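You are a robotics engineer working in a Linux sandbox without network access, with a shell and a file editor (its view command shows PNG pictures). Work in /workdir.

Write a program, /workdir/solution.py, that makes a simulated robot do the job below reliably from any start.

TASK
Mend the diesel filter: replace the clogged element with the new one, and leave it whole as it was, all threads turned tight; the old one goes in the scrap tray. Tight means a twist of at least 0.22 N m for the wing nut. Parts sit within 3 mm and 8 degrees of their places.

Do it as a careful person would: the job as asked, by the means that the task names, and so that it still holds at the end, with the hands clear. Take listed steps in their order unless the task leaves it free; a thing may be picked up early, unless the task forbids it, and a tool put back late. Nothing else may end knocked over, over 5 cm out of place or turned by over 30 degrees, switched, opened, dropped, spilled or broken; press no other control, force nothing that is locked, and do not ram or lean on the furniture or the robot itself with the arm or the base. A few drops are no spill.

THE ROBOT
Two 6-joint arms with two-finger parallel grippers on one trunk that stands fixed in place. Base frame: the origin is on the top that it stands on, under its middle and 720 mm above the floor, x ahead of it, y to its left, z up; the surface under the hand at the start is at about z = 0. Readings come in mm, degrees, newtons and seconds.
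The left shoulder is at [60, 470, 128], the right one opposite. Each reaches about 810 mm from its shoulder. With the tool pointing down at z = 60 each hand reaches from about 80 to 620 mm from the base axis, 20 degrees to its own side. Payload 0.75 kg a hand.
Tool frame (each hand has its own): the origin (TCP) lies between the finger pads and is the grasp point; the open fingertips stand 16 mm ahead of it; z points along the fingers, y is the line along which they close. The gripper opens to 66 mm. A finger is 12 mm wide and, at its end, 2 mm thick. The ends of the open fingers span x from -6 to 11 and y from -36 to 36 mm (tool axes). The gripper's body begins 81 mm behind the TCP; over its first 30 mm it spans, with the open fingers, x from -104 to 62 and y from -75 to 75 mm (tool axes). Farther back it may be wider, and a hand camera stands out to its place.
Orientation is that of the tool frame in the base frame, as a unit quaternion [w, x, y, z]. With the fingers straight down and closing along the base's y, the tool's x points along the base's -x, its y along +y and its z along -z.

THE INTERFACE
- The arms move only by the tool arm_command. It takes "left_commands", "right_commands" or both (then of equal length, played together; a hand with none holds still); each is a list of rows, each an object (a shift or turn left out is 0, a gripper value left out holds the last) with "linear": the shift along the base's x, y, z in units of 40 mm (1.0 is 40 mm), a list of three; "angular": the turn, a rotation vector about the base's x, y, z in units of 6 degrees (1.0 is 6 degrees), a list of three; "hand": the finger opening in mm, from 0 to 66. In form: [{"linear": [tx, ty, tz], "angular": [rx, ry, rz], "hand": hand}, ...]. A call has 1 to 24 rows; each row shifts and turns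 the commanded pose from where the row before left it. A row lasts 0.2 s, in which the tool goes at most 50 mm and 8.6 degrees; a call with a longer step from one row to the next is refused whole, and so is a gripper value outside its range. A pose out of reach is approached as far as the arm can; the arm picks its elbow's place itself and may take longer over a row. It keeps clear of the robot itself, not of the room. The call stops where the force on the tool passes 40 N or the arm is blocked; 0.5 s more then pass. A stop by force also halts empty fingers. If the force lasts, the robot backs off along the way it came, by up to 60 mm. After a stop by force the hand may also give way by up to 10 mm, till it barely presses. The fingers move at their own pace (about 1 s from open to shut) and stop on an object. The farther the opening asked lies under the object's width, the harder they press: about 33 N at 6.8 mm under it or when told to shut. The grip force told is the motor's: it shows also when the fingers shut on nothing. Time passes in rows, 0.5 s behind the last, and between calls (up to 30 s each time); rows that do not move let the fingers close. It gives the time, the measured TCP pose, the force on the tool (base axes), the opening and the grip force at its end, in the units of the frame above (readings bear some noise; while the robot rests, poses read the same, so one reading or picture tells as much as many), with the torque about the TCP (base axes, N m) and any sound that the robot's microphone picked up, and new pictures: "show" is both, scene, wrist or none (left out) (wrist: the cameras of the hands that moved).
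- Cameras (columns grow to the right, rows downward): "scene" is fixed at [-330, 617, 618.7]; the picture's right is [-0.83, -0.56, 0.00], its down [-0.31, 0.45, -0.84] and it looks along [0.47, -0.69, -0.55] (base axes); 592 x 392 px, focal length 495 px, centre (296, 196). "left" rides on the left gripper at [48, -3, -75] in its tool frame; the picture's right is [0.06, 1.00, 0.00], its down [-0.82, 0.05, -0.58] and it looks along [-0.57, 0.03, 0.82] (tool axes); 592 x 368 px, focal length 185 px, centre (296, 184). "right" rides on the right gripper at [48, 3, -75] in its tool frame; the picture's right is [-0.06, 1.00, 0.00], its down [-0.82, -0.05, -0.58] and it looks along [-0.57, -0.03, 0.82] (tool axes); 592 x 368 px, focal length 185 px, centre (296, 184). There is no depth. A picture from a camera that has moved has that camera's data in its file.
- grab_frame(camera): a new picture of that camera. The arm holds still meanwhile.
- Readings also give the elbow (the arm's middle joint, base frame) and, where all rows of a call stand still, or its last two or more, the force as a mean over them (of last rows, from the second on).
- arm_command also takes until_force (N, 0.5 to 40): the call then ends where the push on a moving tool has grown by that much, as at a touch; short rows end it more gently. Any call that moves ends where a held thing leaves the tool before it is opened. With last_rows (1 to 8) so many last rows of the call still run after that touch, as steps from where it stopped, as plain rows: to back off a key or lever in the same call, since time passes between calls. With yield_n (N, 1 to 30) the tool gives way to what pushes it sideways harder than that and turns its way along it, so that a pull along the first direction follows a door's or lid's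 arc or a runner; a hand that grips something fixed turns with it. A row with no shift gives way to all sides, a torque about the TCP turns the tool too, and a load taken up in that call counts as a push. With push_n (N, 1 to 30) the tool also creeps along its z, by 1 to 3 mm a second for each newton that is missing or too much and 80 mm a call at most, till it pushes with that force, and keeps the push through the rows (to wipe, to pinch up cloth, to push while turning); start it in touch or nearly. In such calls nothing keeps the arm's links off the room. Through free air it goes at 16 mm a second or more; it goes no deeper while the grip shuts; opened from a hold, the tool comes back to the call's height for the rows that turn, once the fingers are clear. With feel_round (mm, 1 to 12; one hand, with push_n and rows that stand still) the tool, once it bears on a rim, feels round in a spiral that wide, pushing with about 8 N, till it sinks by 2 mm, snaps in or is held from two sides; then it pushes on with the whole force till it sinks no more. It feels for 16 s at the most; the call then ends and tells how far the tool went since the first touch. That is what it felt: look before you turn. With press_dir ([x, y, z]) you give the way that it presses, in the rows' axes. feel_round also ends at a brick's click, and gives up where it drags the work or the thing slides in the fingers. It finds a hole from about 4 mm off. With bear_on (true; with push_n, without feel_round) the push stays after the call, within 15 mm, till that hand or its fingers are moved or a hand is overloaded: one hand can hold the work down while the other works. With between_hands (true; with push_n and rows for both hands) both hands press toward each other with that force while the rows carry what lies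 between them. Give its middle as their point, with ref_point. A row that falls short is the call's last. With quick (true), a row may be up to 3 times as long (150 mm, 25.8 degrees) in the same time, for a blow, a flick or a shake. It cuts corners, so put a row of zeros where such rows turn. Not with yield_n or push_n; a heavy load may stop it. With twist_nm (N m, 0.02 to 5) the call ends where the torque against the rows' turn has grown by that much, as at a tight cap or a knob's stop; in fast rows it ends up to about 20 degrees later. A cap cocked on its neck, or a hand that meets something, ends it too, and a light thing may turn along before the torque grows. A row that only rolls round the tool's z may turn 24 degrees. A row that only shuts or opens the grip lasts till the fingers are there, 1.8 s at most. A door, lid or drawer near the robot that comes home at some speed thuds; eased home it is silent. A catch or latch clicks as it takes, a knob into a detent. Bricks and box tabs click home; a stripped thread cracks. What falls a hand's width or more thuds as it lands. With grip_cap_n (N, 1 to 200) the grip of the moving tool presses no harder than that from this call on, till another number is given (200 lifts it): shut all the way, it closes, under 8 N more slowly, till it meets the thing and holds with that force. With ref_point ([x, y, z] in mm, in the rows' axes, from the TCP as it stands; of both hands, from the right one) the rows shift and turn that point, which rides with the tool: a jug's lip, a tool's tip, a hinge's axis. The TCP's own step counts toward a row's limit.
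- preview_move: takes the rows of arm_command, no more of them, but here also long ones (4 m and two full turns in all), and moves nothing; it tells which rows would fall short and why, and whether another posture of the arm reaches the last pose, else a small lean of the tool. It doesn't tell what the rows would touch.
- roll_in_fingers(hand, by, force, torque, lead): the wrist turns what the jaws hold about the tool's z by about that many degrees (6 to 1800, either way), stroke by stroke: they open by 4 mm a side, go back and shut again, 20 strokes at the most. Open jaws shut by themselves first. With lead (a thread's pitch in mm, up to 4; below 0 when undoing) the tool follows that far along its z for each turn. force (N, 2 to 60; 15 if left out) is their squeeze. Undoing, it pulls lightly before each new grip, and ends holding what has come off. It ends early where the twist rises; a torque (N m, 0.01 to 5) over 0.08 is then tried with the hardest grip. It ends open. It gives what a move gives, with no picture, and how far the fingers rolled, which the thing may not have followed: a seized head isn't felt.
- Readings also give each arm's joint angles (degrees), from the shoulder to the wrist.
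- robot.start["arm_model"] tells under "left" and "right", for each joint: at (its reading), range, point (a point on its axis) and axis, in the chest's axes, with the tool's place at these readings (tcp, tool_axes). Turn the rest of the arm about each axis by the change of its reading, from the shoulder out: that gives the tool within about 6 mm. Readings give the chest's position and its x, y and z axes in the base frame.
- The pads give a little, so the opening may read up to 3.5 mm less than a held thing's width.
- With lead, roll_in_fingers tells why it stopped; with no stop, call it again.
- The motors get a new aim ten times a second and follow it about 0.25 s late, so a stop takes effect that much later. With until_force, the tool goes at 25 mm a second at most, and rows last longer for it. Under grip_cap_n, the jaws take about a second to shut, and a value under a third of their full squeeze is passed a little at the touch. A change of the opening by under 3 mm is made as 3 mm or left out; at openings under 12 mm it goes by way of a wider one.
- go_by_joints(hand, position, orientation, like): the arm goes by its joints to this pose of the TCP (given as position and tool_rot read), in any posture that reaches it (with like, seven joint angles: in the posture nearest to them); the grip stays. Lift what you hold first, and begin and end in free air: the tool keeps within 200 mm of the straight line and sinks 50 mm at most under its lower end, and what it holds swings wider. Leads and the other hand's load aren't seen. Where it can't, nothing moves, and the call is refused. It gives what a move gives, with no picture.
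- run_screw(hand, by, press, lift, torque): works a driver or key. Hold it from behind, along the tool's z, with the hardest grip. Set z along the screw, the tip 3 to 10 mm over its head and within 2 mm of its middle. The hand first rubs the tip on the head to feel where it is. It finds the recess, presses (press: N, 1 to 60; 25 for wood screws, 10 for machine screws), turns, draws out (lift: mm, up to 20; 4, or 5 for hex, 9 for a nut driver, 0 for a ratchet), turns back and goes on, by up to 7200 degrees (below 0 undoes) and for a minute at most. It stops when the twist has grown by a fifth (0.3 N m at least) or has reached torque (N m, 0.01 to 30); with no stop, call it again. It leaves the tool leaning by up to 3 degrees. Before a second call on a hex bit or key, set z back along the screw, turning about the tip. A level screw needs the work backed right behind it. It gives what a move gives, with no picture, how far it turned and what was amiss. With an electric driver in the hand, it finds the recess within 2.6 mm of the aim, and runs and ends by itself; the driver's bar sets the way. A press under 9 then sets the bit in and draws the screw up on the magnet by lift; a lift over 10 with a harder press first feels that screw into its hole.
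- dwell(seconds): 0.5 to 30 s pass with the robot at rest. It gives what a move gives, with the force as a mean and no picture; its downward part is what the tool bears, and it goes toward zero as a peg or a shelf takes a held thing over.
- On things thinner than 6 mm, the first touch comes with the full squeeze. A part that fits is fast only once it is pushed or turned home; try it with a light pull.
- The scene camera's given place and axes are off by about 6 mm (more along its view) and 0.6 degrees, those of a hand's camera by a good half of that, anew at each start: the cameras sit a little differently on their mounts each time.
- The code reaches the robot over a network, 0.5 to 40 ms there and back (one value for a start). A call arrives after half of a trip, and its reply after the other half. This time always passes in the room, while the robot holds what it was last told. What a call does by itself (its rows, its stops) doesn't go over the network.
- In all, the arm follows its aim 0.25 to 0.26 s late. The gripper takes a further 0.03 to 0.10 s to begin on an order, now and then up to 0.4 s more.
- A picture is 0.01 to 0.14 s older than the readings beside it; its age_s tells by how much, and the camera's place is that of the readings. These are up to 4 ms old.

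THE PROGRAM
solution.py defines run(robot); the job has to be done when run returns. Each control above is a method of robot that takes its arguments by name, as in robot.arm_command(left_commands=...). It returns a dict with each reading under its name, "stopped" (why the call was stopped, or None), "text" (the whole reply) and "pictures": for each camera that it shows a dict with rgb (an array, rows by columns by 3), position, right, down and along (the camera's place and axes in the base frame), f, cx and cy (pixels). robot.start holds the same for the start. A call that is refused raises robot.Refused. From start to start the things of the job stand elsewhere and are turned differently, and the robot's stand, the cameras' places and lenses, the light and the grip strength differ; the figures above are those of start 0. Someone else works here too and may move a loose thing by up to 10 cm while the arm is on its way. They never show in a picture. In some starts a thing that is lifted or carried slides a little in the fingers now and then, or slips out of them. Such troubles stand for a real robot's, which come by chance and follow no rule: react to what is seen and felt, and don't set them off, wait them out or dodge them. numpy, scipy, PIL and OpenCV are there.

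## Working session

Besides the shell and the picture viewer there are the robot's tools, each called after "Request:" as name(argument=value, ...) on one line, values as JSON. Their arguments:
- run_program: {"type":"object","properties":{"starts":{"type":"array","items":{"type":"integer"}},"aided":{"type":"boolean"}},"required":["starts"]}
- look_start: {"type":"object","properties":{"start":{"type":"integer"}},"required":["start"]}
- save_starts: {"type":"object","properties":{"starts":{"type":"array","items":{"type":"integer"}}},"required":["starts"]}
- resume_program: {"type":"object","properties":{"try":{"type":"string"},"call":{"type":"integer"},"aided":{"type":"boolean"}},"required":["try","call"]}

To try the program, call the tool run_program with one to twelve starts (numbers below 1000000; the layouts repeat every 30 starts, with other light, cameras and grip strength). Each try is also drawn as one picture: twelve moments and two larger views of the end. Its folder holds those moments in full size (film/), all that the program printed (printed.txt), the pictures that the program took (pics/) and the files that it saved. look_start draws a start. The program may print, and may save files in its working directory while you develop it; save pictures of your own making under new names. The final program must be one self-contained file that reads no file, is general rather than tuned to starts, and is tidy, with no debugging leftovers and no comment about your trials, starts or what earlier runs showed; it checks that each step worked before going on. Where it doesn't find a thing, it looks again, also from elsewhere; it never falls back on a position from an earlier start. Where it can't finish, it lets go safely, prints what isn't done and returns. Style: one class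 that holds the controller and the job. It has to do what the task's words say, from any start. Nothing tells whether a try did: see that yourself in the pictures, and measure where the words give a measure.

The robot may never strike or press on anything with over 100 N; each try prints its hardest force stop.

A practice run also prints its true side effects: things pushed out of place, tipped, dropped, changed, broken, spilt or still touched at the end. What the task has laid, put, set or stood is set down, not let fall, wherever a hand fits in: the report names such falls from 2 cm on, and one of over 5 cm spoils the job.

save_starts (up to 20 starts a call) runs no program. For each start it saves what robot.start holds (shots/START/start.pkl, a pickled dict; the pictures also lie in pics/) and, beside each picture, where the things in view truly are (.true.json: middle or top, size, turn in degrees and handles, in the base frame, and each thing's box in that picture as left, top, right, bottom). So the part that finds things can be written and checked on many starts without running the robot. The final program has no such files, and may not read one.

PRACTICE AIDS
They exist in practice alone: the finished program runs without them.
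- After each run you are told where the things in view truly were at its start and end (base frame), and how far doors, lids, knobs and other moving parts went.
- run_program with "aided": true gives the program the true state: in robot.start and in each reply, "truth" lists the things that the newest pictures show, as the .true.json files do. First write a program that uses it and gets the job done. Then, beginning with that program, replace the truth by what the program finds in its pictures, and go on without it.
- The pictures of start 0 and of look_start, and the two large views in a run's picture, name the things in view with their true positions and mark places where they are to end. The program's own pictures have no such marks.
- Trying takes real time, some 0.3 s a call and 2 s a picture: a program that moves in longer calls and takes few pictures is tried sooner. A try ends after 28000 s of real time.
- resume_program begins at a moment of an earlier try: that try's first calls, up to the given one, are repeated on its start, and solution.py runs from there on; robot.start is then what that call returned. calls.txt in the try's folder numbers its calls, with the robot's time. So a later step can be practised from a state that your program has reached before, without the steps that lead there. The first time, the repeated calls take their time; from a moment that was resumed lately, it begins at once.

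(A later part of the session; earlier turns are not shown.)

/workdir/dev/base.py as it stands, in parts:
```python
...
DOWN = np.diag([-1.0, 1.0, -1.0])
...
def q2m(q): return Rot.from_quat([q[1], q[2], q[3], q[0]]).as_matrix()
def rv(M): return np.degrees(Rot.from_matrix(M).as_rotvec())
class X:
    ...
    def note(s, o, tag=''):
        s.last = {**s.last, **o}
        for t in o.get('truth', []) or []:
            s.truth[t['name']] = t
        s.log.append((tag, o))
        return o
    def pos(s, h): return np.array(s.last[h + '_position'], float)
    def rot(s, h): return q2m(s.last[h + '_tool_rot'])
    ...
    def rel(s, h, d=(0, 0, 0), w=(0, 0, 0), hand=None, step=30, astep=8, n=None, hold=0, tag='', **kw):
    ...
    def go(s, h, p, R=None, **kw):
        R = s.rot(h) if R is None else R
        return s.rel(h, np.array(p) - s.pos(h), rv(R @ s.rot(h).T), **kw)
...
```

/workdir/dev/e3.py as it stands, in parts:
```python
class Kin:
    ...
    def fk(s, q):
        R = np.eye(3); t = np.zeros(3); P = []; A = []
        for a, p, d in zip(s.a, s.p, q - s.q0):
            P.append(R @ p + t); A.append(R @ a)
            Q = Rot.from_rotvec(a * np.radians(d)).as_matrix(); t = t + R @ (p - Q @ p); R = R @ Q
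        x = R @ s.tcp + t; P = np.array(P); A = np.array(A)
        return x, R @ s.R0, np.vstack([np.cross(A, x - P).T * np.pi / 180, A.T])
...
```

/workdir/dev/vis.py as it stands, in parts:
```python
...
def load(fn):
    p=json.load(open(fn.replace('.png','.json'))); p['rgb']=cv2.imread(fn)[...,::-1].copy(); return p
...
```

```bash
cd /workdir; cat > /tmp/t.py <<'EOF'
import sys; sys.path.insert(0,'/workdir/dev')
exec(open('/workdir/dev/base.py').read()); exec(open('/workdir/dev/e3.py').read())
rec,am=pickle.load(open(sys.argv[1]+'/rec.pkl','rb'))
K=Kin(am['left'],np.array([0,0,128.]))
np.set_printoptions(precision=1)
for tag,q,o in rec[int(sys.argv[2]):int(sys.argv[3]):int(sys.argv[4])]:
    qr=np.array(o['left_joint angles'])[K.idx]
    p,R,J=K.fk(qr); pc,Rc,_=K.fk(q); pm=np.array(o['left_position']); Rm=q2m(o['left_tool_rot'])
    print('%-6s'%tag,o['time_s'],'fkerr',p-pm,'pm',pm,'cmd-m',pc-pm,rv(Rc@Rm.T),'F',o['left_force'])
EOF
python3 /tmp/t.py runs/005_start6 0 122 4; echo;  python3 /tmp/t.py runs/005_start10 0 12 1
```

```text
go     4.1 fkerr [ 0.   0.  -0.4] pm [148.5 -16.8 198.2] cmd-m [ 3.3 -4.3  1.8] [-0.5 -0.1  0.2] F [-1.7, 9.0, -3.2]
ramp1  6.9 fkerr [ 0.2 -0.1 -0. ] pm [144.2 -17.4 192.8] cmd-m [-0.1 -2.  -1.1] [ 0.3  0.6 -0.1] F [-0.3, 2.6, -0.7]
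ramp1  9.9 fkerr [ 0.3  0.1 -0.1] pm [136.9 -15.8 182.2] cmd-m [-0.5 -1.6  1.5] [-0.1  0.6 -0. ] F [0.5, -5.6, 4.2]
ramp1  12.9 fkerr [ 0.1 -0.1 -0.6] pm [129.8 -13.3 178.7] cmd-m [-1.1 -1.9 -2.9] [0.6 0.6 0.1] F [0.4, -0.3, 2.1]
ramp-1 15.8 fkerr [ 0.   0.2 -0.1] pm [127.7 -13.1 172.4] cmd-m [ 1.8 -2.3  4.2] [-0.7  0.3  0.3] F [0.5, -2.3, 1.8]
ramp-1 18.7 fkerr [-0.2  0.2 -0.1] pm [136.4 -16.3 177.7] cmd-m [ 2.3 -1.7  8.4] [-1.4 -0.2  0.2] F [-1.8, 3.6, -2.9]
ramp-1 21.6 fkerr [ 0.5  0.1 -0.2] pm [146.5 -18.2 181.4] cmd-m [ 1.4 -2.1 14.5] [-1.9 -0.  -0. ] F [-0.4, -0.2, -3.7]
ramp-1 24.4 fkerr [-0.5 -0.2 -0.3] pm [155.9 -20.1 192. ] cmd-m [ 1.3 -2.  13.9] [-1.8 -0.2 -0.1] F [0.0, 0.5, -3.2]
ramp1  27.4 fkerr [0.  0.2 0. ] pm [151.4 -19.2 193.4] cmd-m [-1.9 -1.4  4.1] [-0.5  0.4 -0.1] F [-1.1, 1.4, -0.2]
ramp1  30.2 fkerr [0.1 0.  0.3] pm [142.7 -18.3 191.6] cmd-m [-0.9 -0.5 -2.3] [ 0.5  0.8 -0.2] F [0.2, -1.8, 1.4]
ramp1  33.1 fkerr [ 0.1  0.1 -0.2] pm [135.  -16.1 182.8] cmd-m [-0.9 -0.7 -1.5] [0.5 0.8 0.1] F [-0.2, -1.0, 2.3]
wait   36.1 fkerr [ 0.1  0.1 -0.3] pm [105.8  -6.8 155. ] cmd-m [-0.7  0.1 -2.8] [0.7 0.6 0.3] F [0.0, -0.2, 1.4]
slow   41.4 fkerr [-0.4  0.2 -0.5] pm [128.9 -12.7 162.8] cmd-m [ 1.4 -2.9 14.5] [-2.   0.1  0.2] F [0.6, -3.4, -1.6]
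step   45.4 fkerr [-0.1 -0.1  0.1] pm [114.9  -7.3 155.9] cmd-m [ 2.7 -4.2  8.6] [-1.7 -0.2  0.1] F [-0.9, 0.6, -1.0]
wait   49.7 fkerr [-0.1 -0.2  0. ] pm [ 79.7   4.6 133.3] cmd-m [ 1.   0.1 -4.1] [0.4 0.5 0.1] F [-0.9, 1.7, 0.6]
slow   54.7 fkerr [-0.3  0.1 -0.1] pm [141.9 -22.6 175.3] cmd-m [-11.6   7.    2. ] [ 1.2  0.8 -0.1] F [0.3, -0.9, -2.9]
ramp1  59.0 fkerr [-0.2 -0.2 -0.1] pm [120.4 204.9 140.8] cmd-m [-12.8   7.2 -15. ] [ 3.9  1.4 -0.1] F [1.6, -3.4, 0.5]
ramp1  61.8 fkerr [-0.1 -0.2  0.5] pm [114.9 209.4 137.6] cmd-m [-13.    7.2 -17.3] [4.1 1.4 0. ] F [0.3, 0.6, 0.3]
ramp1  64.8 fkerr [ 0.  -0.3  0.1] pm [110.2 213.5 133.6] cmd-m [-13.8   7.7 -18.5] [ 4.5  1.6 -0. ] F [1.0, -1.9, 2.7]
ramp-1 67.6 fkerr [ 0.2 -0.2  0.2] pm [105.6 216.7 129.8] cmd-m [-11.7   6.7 -17. ] [4.  1.3 0.2] F [0.0, -1.6, 1.0]
ramp-1 70.7 fkerr [ 0.1 -0.2 -0.2] pm [111.6 215.4 130.1] cmd-m [-11.    2.3 -11.1] [2.5 1.1 0.1] F [-0.7, 1.0, -1.7]
ramp-1 73.5 fkerr [ 0.1 -0.5  0.3] pm [118.3 210.6 135.4] cmd-m [-11.    1.7  -9.9] [ 2.4  0.8 -0.2] F [-0.7, 0.9, -2.3]
ramp-1 76.5 fkerr [ 0.6 -0.   0.1] pm [125.  205.5 140.6] cmd-m [-10.9   1.7  -8.3] [2.3 0.9 0.1] F [0.5, 1.1, -1.9]
ramp1  79.3 fkerr [ 0.1 -0.2  0.3] pm [123.7 202.6 144.9] cmd-m [-12.2   6.5 -15.2] [3.9 1.3 0. ] F [0.4, -1.8, 0.0]
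ramp1  82.2 fkerr [-0.3 -0.2  0. ] pm [119.4 206.6 142.5] cmd-m [-13.5   6.8 -18.4] [4.3 1.4 0.3] F [-0.8, -0.6, 0.9]
ramp1  85.1 fkerr [-0.2 -0.4 -0. ] pm [113.3 211.4 137.5] cmd-m [-13.    6.6 -18.8] [4.6 1.4 0.1] F [-0.2, -0.7, 2.5]
step   88.0 fkerr [ 0.1 -0.   0.2] pm [ 94.2 229.8 117.5] cmd-m [-15.9   8.4 -18.3] [5.  1.7 0.2] F [-0.3, -0.3, 1.7]
wait   91.8 fkerr [ 0.1  0.2 -0.1] pm [ 88.4 236.  109.7] cmd-m [-10.1   2.2 -10.5] [ 2.3  1.1 -0.1] F [-0.7, 0.1, -2.7]
slow   96.7 fkerr [-0.  -0.1  0.1] pm [ 92.  230.8 117. ] cmd-m [-13.7   7.4 -17.8] [4.3 1.6 0.1] F [0.6, 0.4, 0.9]
step   100.7 fkerr [ 0.1 -0.  -0.4] pm [ 75.1 249.1 104.6] cmd-m [-13.7   7.5 -18.4] [4.7 1.7 0.6] F [0.1, -1.8, 1.5]
wait   104.8 fkerr [-0.2 -0.3 -0.1] pm [ 72.5 254.1  99.3] cmd-m [-11.1   2.5 -13.1] [ 2.4  1.3 -0.1] F [-0.4, 0.3, -1.9]

go     3.2 fkerr [ 0.1 -0.1 -0.3] pm [228.  -28.9 200.5] cmd-m [ 3.  -5.1 -0.6] [-0.5 -0.1  0.3] F [-3.5, 9.8, -4.0]
ramp1  3.9 fkerr [0.2 0.2 0.1] pm [228.6 -31.2 200.3] cmd-m [ 0.4 -2.8 -2.5] [0.5 0.4 0.2] F [0.9, -1.3, 2.7]
ramp1  4.6 fkerr [-0.1  0.1  0.2] pm [226.  -31.3 195.9] cmd-m [ 1.  -2.7 -0.3] [-0.2  0.2  0.3] F [-4.6, 10.7, -4.1]
ramp1  5.3 fkerr [0.4 0.2 0.4] pm [224.8 -32.1 192.7] cmd-m [ 0.2 -1.9  0.8] [0.  0.5 0.1] F [2.1, -6.3, 4.0]
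ramp1  6.0 fkerr [0.5 0.2 0.1] pm [223.5 -31.4 192. ] cmd-m [-0.5 -2.5 -0.6] [0.2 0.6 0.2] F [-2.0, 8.0, -2.4]
ramp1  6.8 fkerr [ 0.5 -0.1 -0.2] pm [220.4 -32.  191.1] cmd-m [ 0.6 -1.9 -1.8] [0.3 0.5 0.1] F [-0.7, 1.8, 0.5]
ramp1  7.5 fkerr [ 0.7 -0.1 -0.2] pm [219.1 -31.9 188.1] cmd-m [-0.1 -1.9 -0.9] [0.1 0.3 0.2] F [-3.7, 11.3, -4.0]
ramp1  8.3 fkerr [-0.2 -0.2  0.4] pm [217.9 -32.3 185.9] cmd-m [-0.9 -1.4 -0.8] [0.1 0.3 0.2] F [-3.0, 8.7, -3.0]
ramp1  9.0 fkerr [-0.2 -0.3  0.2] pm [216.9 -32.1 184.7] cmd-m [-1.9 -1.5 -1.6] [0.2 0.5 0. ] F [0.8, -4.7, 2.9]
ramp1  9.8 fkerr [-0.3 -0.   0.5] pm [215.5 -31.8 181.4] cmd-m [-2.5 -1.7 -0.4] [ 0.2  0.5 -0.1] F [-0.5, 0.4, 0.0]
ramp1  10.5 fkerr [ 0.3 -0.2  0.2] pm [212.9 -31.3 181.3] cmd-m [-1.9 -2.1 -2.3] [ 0.3  0.8 -0.2] F [-3.8, 9.0, -3.5]
ramp1  11.4 fkerr [-0.1  0.2 -0.2] pm [210.9 -31.4 178.4] cmd-m [-1.9 -1.8 -1.5] [ 0.   0.5 -0.2] F [-2.0, 4.0, -1.3]
```

```bash
cd /workdir; sed -n '1,/^def run/p' dev/e3.py | head -n -1 > dev/kinc.py; cat > dev/e4.py <<'EOF'
def run(robot):
    x = X(robot); f = open('out.txt', 'w')
    x.rel('right', (0, -150, 30))
    h = 'left'
    def pr(tag, o): print('%-10s' % tag, o['time_s'], x.pos(h) - P, rv(x.rot(h) @ DOWN.T), o['left_force'], o['left_ft_torque'], o['stopped'] or '', file=f)
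    for P in (np.array([170, 0, 230.]),):
        pr('go', x.go(h, P, DOWN))
        for k in range(3): pr('hold1', x.rel(h))
        for k in range(2): pr('hold8', x.rel(h, hold=7))
        pr('dwell', x.note(robot.dwell(seconds=3)))
        for d in ((3, 0, 0), (-3, 0, 0), (0, 3, 0), (0, -3, 0), (0, 0, 5), (0, 0, 5), (0, 0, 10), (0, 0, -5), (0, 0, -5), (0, 0, -10)):
            pr(str(d).replace(' ', ''), x.rel(h, d))
            pr('hold1', x.rel(h))
            pr('hold8', x.rel(h, hold=7))
            pr('hold8', x.rel(h, hold=7))
    f.close()
EOF
cat dev/base.py dev/e4.py > solution.py
```

```text
(no output)
```

Request:
run_program(starts=[6])

```text
start 6: the program ran to its end; ended at 71 s after 48 calls; force stops 0; side effects: none; picture: runs/006_start6/film.png
truly, at the start (base frame, mm): filter head middle [152.0, -21.0, 72.0], turned 115.0 degrees; new element middle [142.0, -188.0, 39.0], turned 42.0 degrees; filter cover middle [152.0, -21.0, 87.0], turned 115.0 degrees; wing nut middle [152.0, -21.0, 147.0], turned 115.0 degrees; scrap top [163.0, 220.0, 4.0], turned 127.0 degrees; scrap tray middle [163.0, 220.0, 18.0], turned 127.0 degrees; filter board middle [152.0, -241.0, 11.0], turned 71.0 degrees
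truly, at the end (base frame, mm): filter head middle [152.0, -21.0, 72.0], turned 115.0 degrees; new element middle [142.0, -188.0, 39.0], turned 42.0 degrees; filter cover middle [152.0, -21.0, 87.0], turned 115.0 degrees; wing nut middle [152.0, -21.0, 147.0], turned 115.0 degrees; scrap top [163.0, 220.0, 4.0], turned 127.0 degrees; scrap tray middle [163.0, 220.0, 18.0], turned 127.0 degrees; filter board middle [152.0, -241.0, 11.0], turned 71.0 degrees; leaflet middle [-187.0, -80.0, 133.0], turned 96.0 degrees
```

```bash
cd /workdir; cat runs/006_start6/out.txt
```

```text
go         4.0 [-3.8  3.  -0.7] [ 0.11 -0.11 -0.34] [-2.0, 8.7, -3.7] [-0.16, 0.03, -0.01] 
hold1      4.7 [-3.5  2.2 -0.6] [ 0.11 -0.11 -0.34] [-1.2, 8.8, -5.0] [-0.14, 0.02, -0.03] 
hold1      5.4 [-3.5  2.1 -0.5] [ 0.   -0.11 -0.34] [-1.6, 8.0, -4.6] [-0.14, 0.03, 0.0] 
hold1      6.1 [-3.4  2.1 -0.4] [ 0.   -0.23 -0.34] [-2.6, 9.1, -3.3] [-0.14, -0.01, 0.0] 
hold8      8.2 [-3.4  1.9 -0.3] [ 0.   -0.23 -0.34] [-1.4, 7.7, -3.3] [-0.12, 0.01, -0.03] 
hold8      10.3 [-3.3  1.8 -0.3] [ 0.   -0.23 -0.34] [-0.7, 3.2, -1.1] [-0.07, 0.03, -0.01] 
dwell      13.8 [-3.2  1.8 -0.4] [ 0.   -0.23 -0.23] [0.4, 2.2, -0.9] [-0.07, 0.02, 0.0] 
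(3,0,0)    14.5 [-1.   1.9 -0.8] [ 0.   -0.23  0.  ] [-2.5, 8.4, -5.0] [-0.2, -0.02, -0.03] 
hold1      15.2 [-1.   1.8 -0.7] [ 0.   -0.23  0.  ] [-3.0, 7.7, -4.6] [-0.19, -0.02, 0.05] 
hold8      17.4 [-0.8  1.7 -0.5] [ 0.   -0.23  0.  ] [-2.1, 8.2, -4.1] [-0.14, -0.03, 0.02] 
hold8      19.5 [-0.7  1.5 -0.4] [ 0.   -0.23  0.  ] [-2.0, 7.1, -3.0] [-0.18, 0.0, 0.01] 
(-3,0,0)   20.2 [-0.7  1.5 -0.4] [ 0.   -0.23  0.  ] [0.3, -2.2, 2.0] [0.04, 0.05, -0.02] 
hold1      20.9 [-0.8  1.5 -0.5] [ 0.   -0.23  0.  ] [0.0, -2.1, 1.5] [0.02, 0.0, -0.02] 
hold8      23.0 [-0.8  1.6 -0.7] [ 0.   -0.23  0.  ] [0.3, -0.9, 1.7] [0.06, 0.01, -0.04] 
hold8      25.1 [-0.9  1.6 -0.9] [ 0.11 -0.23  0.  ] [-0.1, -0.7, 1.8] [0.02, 0.04, -0.02] 
(0,3,0)    25.8 [-1.2  2.7 -4.5] [ 0.57 -0.11  0.  ] [2.2, -8.0, 3.3] [0.17, 0.05, 0.0] 
hold1      26.5 [-1.2  2.8 -4.9] [ 0.57 -0.11  0.  ] [1.7, -8.8, 3.1] [0.13, 0.08, 0.01] 
hold8      28.6 [-1.3  3.  -4.9] [ 0.57 -0.11  0.  ] [0.6, -6.6, 3.0] [0.14, 0.04, 0.01] 
hold8      30.8 [-1.4  3.1 -5. ] [ 0.57 -0.11  0.  ] [1.1, -5.8, 2.8] [0.12, 0.07, -0.01] 
(0,-3,0)   31.5 [-1.2  2.6 -4. ] [ 0.34 -0.11  0.  ] [-2.5, 7.3, -4.2] [-0.11, -0.01, -0.03] 
hold1      32.2 [-1.   2.  -2.7] [ 0.23 -0.23  0.  ] [-1.7, 8.0, -3.5] [-0.17, -0.01, 0.0] 
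hold8      34.3 [-1.   1.8 -2.4] [ 0.23 -0.23  0.  ] [-1.1, 7.3, -3.6] [-0.12, -0.06, -0.01] 
hold8      36.4 [-1.1  1.7 -2.2] [ 0.23 -0.23  0.  ] [-1.4, 6.2, -3.4] [-0.12, 0.0, -0.02] 
(0,0,5)    37.1 [-1.1  2.   3. ] [ 0.11 -0.23  0.  ] [-2.3, 8.6, -4.3] [-0.18, -0.02, -0.03] 
hold1      37.8 [-1.1  1.9  3.1] [ 0.11 -0.23  0.  ] [-2.2, 9.1, -5.7] [-0.19, -0.03, 0.0] 
hold8      40.0 [-1.1  1.7  3.3] [ 0.   -0.23  0.  ] [-2.1, 7.4, -3.4] [-0.17, -0.01, 0.01] 
hold8      42.1 [-1.1  1.6  3.4] [ 0.   -0.23  0.  ] [-1.1, 6.4, -2.6] [-0.13, -0.02, 0.01] 
(0,0,5)    42.8 [-1.2  2.7  8.1] [ 0.   -0.23  0.  ] [-1.7, 9.4, -5.9] [-0.21, 0.0, -0.03] 
hold1      43.5 [-1.2  2.7  8.7] [ 0.   -0.23  0.  ] [-2.0, 9.6, -5.1] [-0.19, -0.04, -0.02] 
hold8      45.6 [-1.2  2.5  8.8] [ 0.   -0.23  0.  ] [-1.2, 8.7, -4.3] [-0.18, -0.02, 0.01] 
hold8      47.9 [-1.2  2.4  9. ] [ 0.   -0.23  0.  ] [-1.8, 4.8, -2.9] [-0.08, -0.03, -0.02] 
(0,0,10)   48.6 [-1.3  1.7 18.1] [ 0.11 -0.23  0.  ] [-2.5, 8.2, -5.1] [-0.2, -0.01, -0.01] 
hold1      49.3 [-1.3  1.7 18.3] [ 0.11 -0.23  0.  ] [-1.6, 8.3, -5.0] [-0.16, -0.04, -0.02] 
hold8      51.5 [-1.2  1.6 18.5] [ 0.   -0.23  0.  ] [-2.0, 7.6, -4.4] [-0.13, -0.05, -0.03] 
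hold8      53.6 [-1.2  1.5 18.6] [ 0.   -0.23  0.  ] [-0.1, 2.9, -0.9] [-0.01, 0.0, 0.02] 
(0,0,-5)   54.3 [-0.7  0.4 14. ] [ 0.11 -0.23  0.  ] [1.2, -4.8, 3.9] [0.16, 0.06, -0.01] 
hold1      55.0 [-0.8  0.6 12.5] [ 0.23 -0.23  0.  ] [1.8, -6.3, 3.8] [0.14, 0.03, 0.01] 
hold8      57.1 [-0.8  0.7 12.2] [ 0.34 -0.23  0.  ] [1.1, -4.7, 3.7] [0.16, 0.02, 0.0] 
hold8      59.2 [-0.9  0.8 12. ] [ 0.34 -0.23  0.  ] [1.2, -4.8, 3.1] [0.18, 0.02, -0.04] 
(0,0,-5)   60.0 [-0.6 -0.4  5.6] [ 0.34 -0.11  0.  ] [1.3, -6.6, 4.5] [0.14, 0.06, 0.0] 
hold1      60.7 [-0.6 -0.6  4.6] [ 0.46 -0.11  0.  ] [1.4, -8.0, 3.7] [0.16, 0.04, 0.0] 
hold8      62.9 [-0.7 -0.5  4.4] [ 0.46 -0.11  0.  ] [2.3, -7.2, 4.1] [0.14, 0.06, -0.02] 
hold8      65.0 [-0.7 -0.4  4.3] [ 0.46 -0.11  0.  ] [1.2, -6.7, 2.3] [0.13, 0.02, -0.03] 
(0,0,-10)  65.7 [-0.6 -1.7 -7.2] [ 0.8  -0.11 -0.11] [2.7, -8.4, 4.3] [0.14, 0.03, -0.03] 
hold1      66.4 [-0.7 -1.7 -7.5] [ 0.8  -0.11 -0.11] [1.5, -9.3, 3.9] [0.13, 0.07, -0.01] 
hold8      68.5 [-0.8 -1.5 -7.5] [ 0.8  -0.11 -0.11] [2.3, -7.8, 3.4] [0.18, 0.05, 0.0] 
hold8      70.6 [-0.8 -1.4 -7.4] [ 0.8  -0.11 -0.11] [2.0, -6.4, 2.2] [0.12, 0.01, -0.03] 
```

```bash
cd /workdir; cat > dev/e4.py <<'EOF'
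def run(robot):
    x = X(robot); f = open('out.txt', 'w')
    x.rel('right', (0, -150, 30))
    h = 'left'
    P = np.array([170, 0, 200.])
    u = P - [60, 470, 0]; u[2] = 0; u /= np.linalg.norm(u); B = np.array([u, [-u[1], u[0], 0], [0, 0, 1]])
    c = np.zeros(3)
    def pr(tag, o): print('%-6s' % tag, c, B @ (x.pos(h) - P), B @ rv(x.rot(h) @ DOWN.T), (B @ o['left_force']).round(1), o['stopped'] or '', file=f)
    pr('go', x.go(h, P, DOWN, hold=2))
    for ax in (1, 0):
        for s, n in ((1, 14), (-1, 16), (1, 8)):
            for k in range(n):
                d = np.zeros(3); d[ax] = 0.4 * s; c += d
                pr('ramp', x.rel(h, d @ B, hold=2))
    f.close()
EOF
cat dev/base.py dev/e4.py > solution.py
```

```text
(no output)
```

Request:
run_program(starts=[6], aided=true)

```text
start 6: the program ran to its end; ended at 89 s after 78 calls; force stops 0; side effects: none; picture: runs/007_start6/film.png
truly, at the start (base frame, mm): filter head middle [152.0, -21.0, 72.0], turned 115.0 degrees; new element middle [142.0, -188.0, 39.0], turned 42.0 degrees; filter cover middle [152.0, -21.0, 87.0], turned 115.0 degrees; wing nut middle [152.0, -21.0, 147.0], turned 115.0 degrees; scrap top [163.0, 220.0, 4.0], turned 127.0 degrees; scrap tray middle [163.0, 220.0, 18.0], turned 127.0 degrees; filter board middle [152.0, -241.0, 11.0], turned 71.0 degrees
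truly, at the end (base frame, mm): filter head middle [152.0, -21.0, 72.0], turned 115.0 degrees; new element middle [142.0, -188.0, 39.0], turned 42.0 degrees; filter cover middle [152.0, -21.0, 87.0], turned 115.0 degrees; wing nut middle [152.0, -21.0, 147.0], turned 115.0 degrees; scrap top [163.0, 220.0, 4.0], turned 127.0 degrees; scrap tray middle [163.0, 220.0, 18.0], turned 127.0 degrees; filter board middle [152.0, -241.0, 11.0], turned 71.0 degrees; leaflet middle [-187.0, -80.0, 133.0], turned 96.0 degrees
```

```bash
cd /workdir; cat runs/007_start6/out.txt | tr -s ' '
```

```text
go [0. 0. 0.] [-5.67 -2.27 -1. ] [ 0.22 0.42 -0.34] [-7.7 0.1 -1.7] 
ramp [0. 0.4 0. ] [-5.23 -2.16 -1.5 ] [ 0.22 0.42 -0.34] [-7.3 0.1 -2.4] 
ramp [0. 0.8 0. ] [-4.84 -2.26 -1.4 ] [ 0.22 0.42 -0.34] [-7.9 0.8 -1.6] 
ramp [0. 1.2 0. ] [-2.89 -1.38 -1.2 ] [ 0.28 0.17 -0.23] [-8.4 -0.5 -2.7] 
ramp [0. 1.6 0. ] [-2.79 -1.4 -1.1 ] [ 0.28 0.17 -0.23] [-5.3 0.6 -1.2] 
ramp [0. 2. 0.] [-2.62 -0.21 -1.4 ] [ 0.28 0.17 -0.11] [-5.3 0.4 -1.1] 
ramp [0. 2.4 0. ] [-2.52 -0.23 -1.3 ] [ 0.28 0.17 -0.11] [-5.5 -0.5 -2.7] 
ramp [0. 2.8 0. ] [-2.4 -0.16 -1.2 ] [ 0.25 0.06 -0.11] [-5.5 -0.1 -1.1] 
ramp [0. 3.2 0. ] [-2.47 1.3 -1.1 ] [ 0.25 0.06 -0.11] [-5. 0.5 -1.8] 
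ramp [0. 3.6 0. ] [-2.5 1.61 -1.2 ] [ 0.25 0.06 -0.11] [ 2.1 -0.5 1.2] 
ramp [0. 4. 0.] [-2.36 1.78 -1.2 ] [ 0.25 0.06 -0.11] [-1.8 -0.1 -0.4] 
ramp [0. 4.4 0. ] [-2.36 2.2 -1.2 ] [ 0.25 0.06 -0.11] [-2.1 -0.5 -0.9] 
ramp [0. 4.8 0. ] [-2.29 2.49 -1.1 ] [ 0.25 0.06 -0.11] [-1.3 -0.8 -0.6] 
ramp [0. 5.2 0. ] [-2.3 4.23 -1.1 ] [0.25 0.06 0. ] [-5.7 -0.6 -1.3] 
ramp [0. 5.6 0. ] [-2.18 4.31 -1.1 ] [0.25 0.06 0. ] [-3.9 0.5 -2.5] 
ramp [0. 5.2 0. ] [-2.06 4.38 -1.1 ] [0.25 0.06 0. ] [-3. -1.1 -1.1] 
ramp [0. 4.8 0. ] [-2.06 4.38 -1.1 ] [0.25 0.06 0. ] [-2. -0.8 0.2] 
ramp [0. 4.4 0. ] [-1.96 4.36 -1.2 ] [0.25 0.06 0. ] [-2.2 -0.4 -0.3] 
ramp [0. 4. 0.] [-1.96 4.36 -1.2 ] [0.25 0.06 0. ] [-4.6 0.4 -0.9] 
ramp [0. 3.6 0. ] [-1.86 4.34 -1.2 ] [0.25 0.06 0. ] [-5.1 -0. -0.8] 
ramp [0. 3.2 0. ] [-1.68 3.78 -1.2 ] [ 0.25 0.06 -0.11] [-3.7 0.5 0.3] 
ramp [0. 2.8 0. ] [-1.58 3.76 -1.2 ] [ 0.25 0.06 -0.11] [-1.8 0.6 0.4] 
ramp [0. 2.4 0. ] [-1.61 3.66 -1.3 ] [ 0.25 0.06 -0.11] [-0.9 -0.3 -0.1] 
ramp [0. 2. 0.] [-1.81 2.37 -1.3 ] [ 0.25 0.06 -0.11] [-0.4 0.5 0.5] 
ramp [0. 1.6 0. ] [-1.81 2.37 -1.4 ] [ 0.25 0.06 -0.11] [ 2.5 -0.1 1.3] 
ramp [0. 1.2 0. ] [-1.81 2.37 -1.5 ] [ 0.25 0.06 -0.11] [ 1.8 -0.7 0.8] 
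ramp [0. 0.8 0. ] [-1.83 2.28 -1.5 ] [ 0.25 0.06 -0.11] [-3.3 1. -0.7] 
ramp [0. 0.4 0. ] [-1.85 2.18 -1.5 ] [ 0.28 0.17 -0.11] [ 0.6 -0. 0.7] 
ramp [0. 0. 0.] [-1.69 1.11 -1.8 ] [ 0.28 0.17 -0.11] [-0.7 -0.5 -1.1] 
ramp [ 0. -0.4 0. ] [-1.62 0.99 -1.8 ] [ 0.28 0.17 -0.11] [-2.2 0.2 -1. ] 
ramp [ 0. -0.8 0. ] [-1.84 0.02 -1.4 ] [ 0.28 0.17 -0.23] [-4.8 -0.3 -2.6] 
ramp [ 0. -0.4 0. ] [-1.84 0.02 -1.4 ] [ 0.25 0.06 -0.23] [-4.6 0.1 -2.1] 
ramp [0. 0. 0.] [-1.75 -0. -1.3 ] [ 0.25 0.06 -0.23] [-4.8 0.3 -1.6] 
ramp [0. 0.4 0. ] [-1.75 -0. -1.3 ] [ 0.25 0.06 -0.23] [-2.5 1.1 -0.9] 
ramp [0. 0.8 0. ] [-1.65 -0.02 -1.3 ] [ 0.25 0.06 -0.23] [-1.7 0.1 -0.2] 
ramp [0. 1.2 0. ] [-1.65 -0.02 -1.3 ] [ 0.25 0.06 -0.23] [-4.8 -1. -1.7] 
ramp [0. 1.6 0. ] [-1.55 -0.05 -1.3 ] [ 0.25 0.06 -0.23] [-4.4 0.6 -1.7] 
ramp [0. 2. 0.] [-1.53 0.05 -1.2 ] [ 0.25 0.06 -0.23] [-3.4 -0.2 -1.9] 
ramp [0. 2.4 0. ] [-1.44 0.44 -1.3 ] [ 0.25 0.06 -0.11] [-2.3 0.2 -1.3] 
ramp [0.4 2.4 0. ] [-1.44 0.44 -1.3 ] [ 0.25 0.06 -0.11] [-3.2 0.5 -1.4] 
ramp [0.8 2.4 0. ] [-1.22 0.49 -1.7 ] [ 0.25 0.06 -0.11] [-5.1 -0.8 -0.7] 
ramp [1.2 2.4 0. ] [-1.2 0.59 -1.7 ] [ 0.25 0.06 -0.11] [-5.1 0.1 -0.5] 
ramp [1.6 2.4 0. ] [-0.1 0.44 -1.2 ] [ 0.36 0.03 -0.11] [-8.8 -0.1 -3.2] 
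ramp [2. 2.4 0. ] [-0.01 0.41 -1. ] [ 0.36 0.03 -0.11] [-8.1 -0.1 -3.4] 
ramp [2.4 2.4 0. ] [ 0.11 0.49 -1. ] [ 0.36 0.03 -0.11] [-7.3 0.6 -1.3] 
ramp [2.8 2.4 0. ] [ 0.43 0.52 -1.9 ] [ 0.36 0.03 -0.11] [-8.4 0. -4.3] 
ramp [3.2 2.4 0. ] [ 0.55 0.59 -1.8 ] [ 0.36 0.03 -0.11] [-8.7 -0.6 -3.1] 
ramp [3.6 2.4 0. ] [ 1.66 0.95 -0.5 ] [ 0.36 0.03 -0.11] [-8.5 0.8 -4. ] 
ramp [4. 2.4 0. ] [ 1.76 0.92 -0.3 ] [ 0.36 0.03 -0.11] [-9.2 -0.6 -3.9] 
ramp [4.4 2.4 0. ] [ 3.06 1.23 -0.8 ] [ 0.36 0.03 -0.11] [-8.2 -0. -3.8] 
ramp [4.8 2.4 0. ] [ 3.06 1.23 -0.7 ] [ 0.36 0.03 -0.11] [-4.6 0.4 -1.7] 
ramp [5.2 2.4 0. ] [ 3.18 1.31 -0.7 ] [ 0.36 0.03 -0.11] [-5.9 -0.4 -1.9] 
ramp [5.6 2.4 0. ] [ 3.28 1.29 -0.7 ] [ 0.36 0.03 -0.11] [-3. 0.6 -1. ] 
ramp [5.2 2.4 0. ] [ 3.28 1.29 -0.7 ] [ 0.36 0.03 -0.11] [-3.7 0. -0.7] 
ramp [4.8 2.4 0. ] [ 3.28 1.29 -0.7 ] [ 0.36 0.03 -0.11] [-6.8 -0.2 -3.6] 
ramp [4.4 2.4 0. ] [ 3.4 1.36 -0.6 ] [ 0.36 0.03 -0.11] [-4.3 0.5 -0.9] 
ramp [4. 2.4 0. ] [ 3.3 1.38 -0.8 ] [ 0.36 0.03 -0.11] [ 4.4 -0.2 2.9] 
ramp [3.6 2.4 0. ] [ 3.3 1.38 -0.9 ] [ 0.36 0.03 -0.11] [ 3.9 -0.3 2.2] 
ramp [3.2 2.4 0. ] [ 3.18 1.31 -1.1 ] [ 0.36 0.03 -0.11] [ 2.7 -0.8 2.3] 
ramp [2.8 2.4 0. ] [ 2.53 1.15 -2.2 ] [ 0.3 0.28 -0.11] [6.7 0.2 2.3] 
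ramp [2.4 2.4 0. ] [ 2.43 1.18 -2.4 ] [ 0.3 0.28 -0.11] [5. 0.2 2.9] 
ramp [2. 2.4 0. ] [ 2.33 1.2 -2.5 ] [ 0.3 0.28 -0.11] [6.2 0.5 2.3] 
ramp [1.6 2.4 0. ] [ 1.89 1.51 -3.8 ] [ 0.33 0.39 -0.11] [7.2 0.4 2.7] 
ramp [1.2 2.4 0. ] [ 1.58 1.48 -4.2 ] [ 0.24 0.53 -0.11] [7.6 0.6 4. ] 
ramp [0.8 2.4 0. ] [ 0.93 1.32 -5.9 ] [ 0.29 0.75 -0.11] [ 8.7 -0.1 2.5] 
ramp [0.4 2.4 0. ] [ 0.83 1.35 -5.9 ] [ 0.29 0.75 -0.11] [8.4 0.1 2.4] 
ramp [0. 2.4 0. ] [ 0.24 1.48 -7.6 ] [ 0.35 0.98 -0.11] [ 9.7 -0.8 2. ] 
ramp [-0.4 2.4 0. ] [ 0.12 1.41 -7.6 ] [ 0.35 0.98 -0.11] [9.1 0.7 2.1] 
ramp [-0.8 2.4 0. ] [ 0.03 1.43 -7.5 ] [ 0.32 0.87 -0.11] [8.1 0. 2. ] 
ramp [-0.4 2.4 0. ] [-0.07 1.45 -7.4 ] [ 0.32 0.87 -0.11] [7.7 0. 1.8] 
ramp [0. 2.4 0. ] [-0.07 1.45 -7.3 ] [ 0.32 0.87 -0.11] [4.8 0.2 1.4] 
ramp [0.4 2.4 0. ] [-0.17 1.48 -7.1 ] [ 0.32 0.87 -0.11] [3.1 0.3 0. ] 
ramp [0.8 2.4 0. ] [-0.17 1.48 -6.9 ] [ 0.32 0.87 -0.11] [ 2.5 -0.1 0.2] 
ramp [1.2 2.4 0. ] [-0.05 1.55 -6.6 ] [ 0.29 0.75 -0.11] [-4.2 1.4 -3.2] 
ramp [1.6 2.4 0. ] [-0.05 1.55 -6.6 ] [ 0.29 0.75 -0.11] [-2.6 0.2 -2.5] 
ramp [2. 2.4 0. ] [ 0.8 1.66 -3.9 ] [ 0.35 0.51 -0.11] [-5.4 0. -3.9] 
ramp [2.4 2.4 0. ] [ 0.9 1.64 -3.7 ] [ 0.33 0.39 -0.11] [-4.9 0.2 -3.7] 
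```

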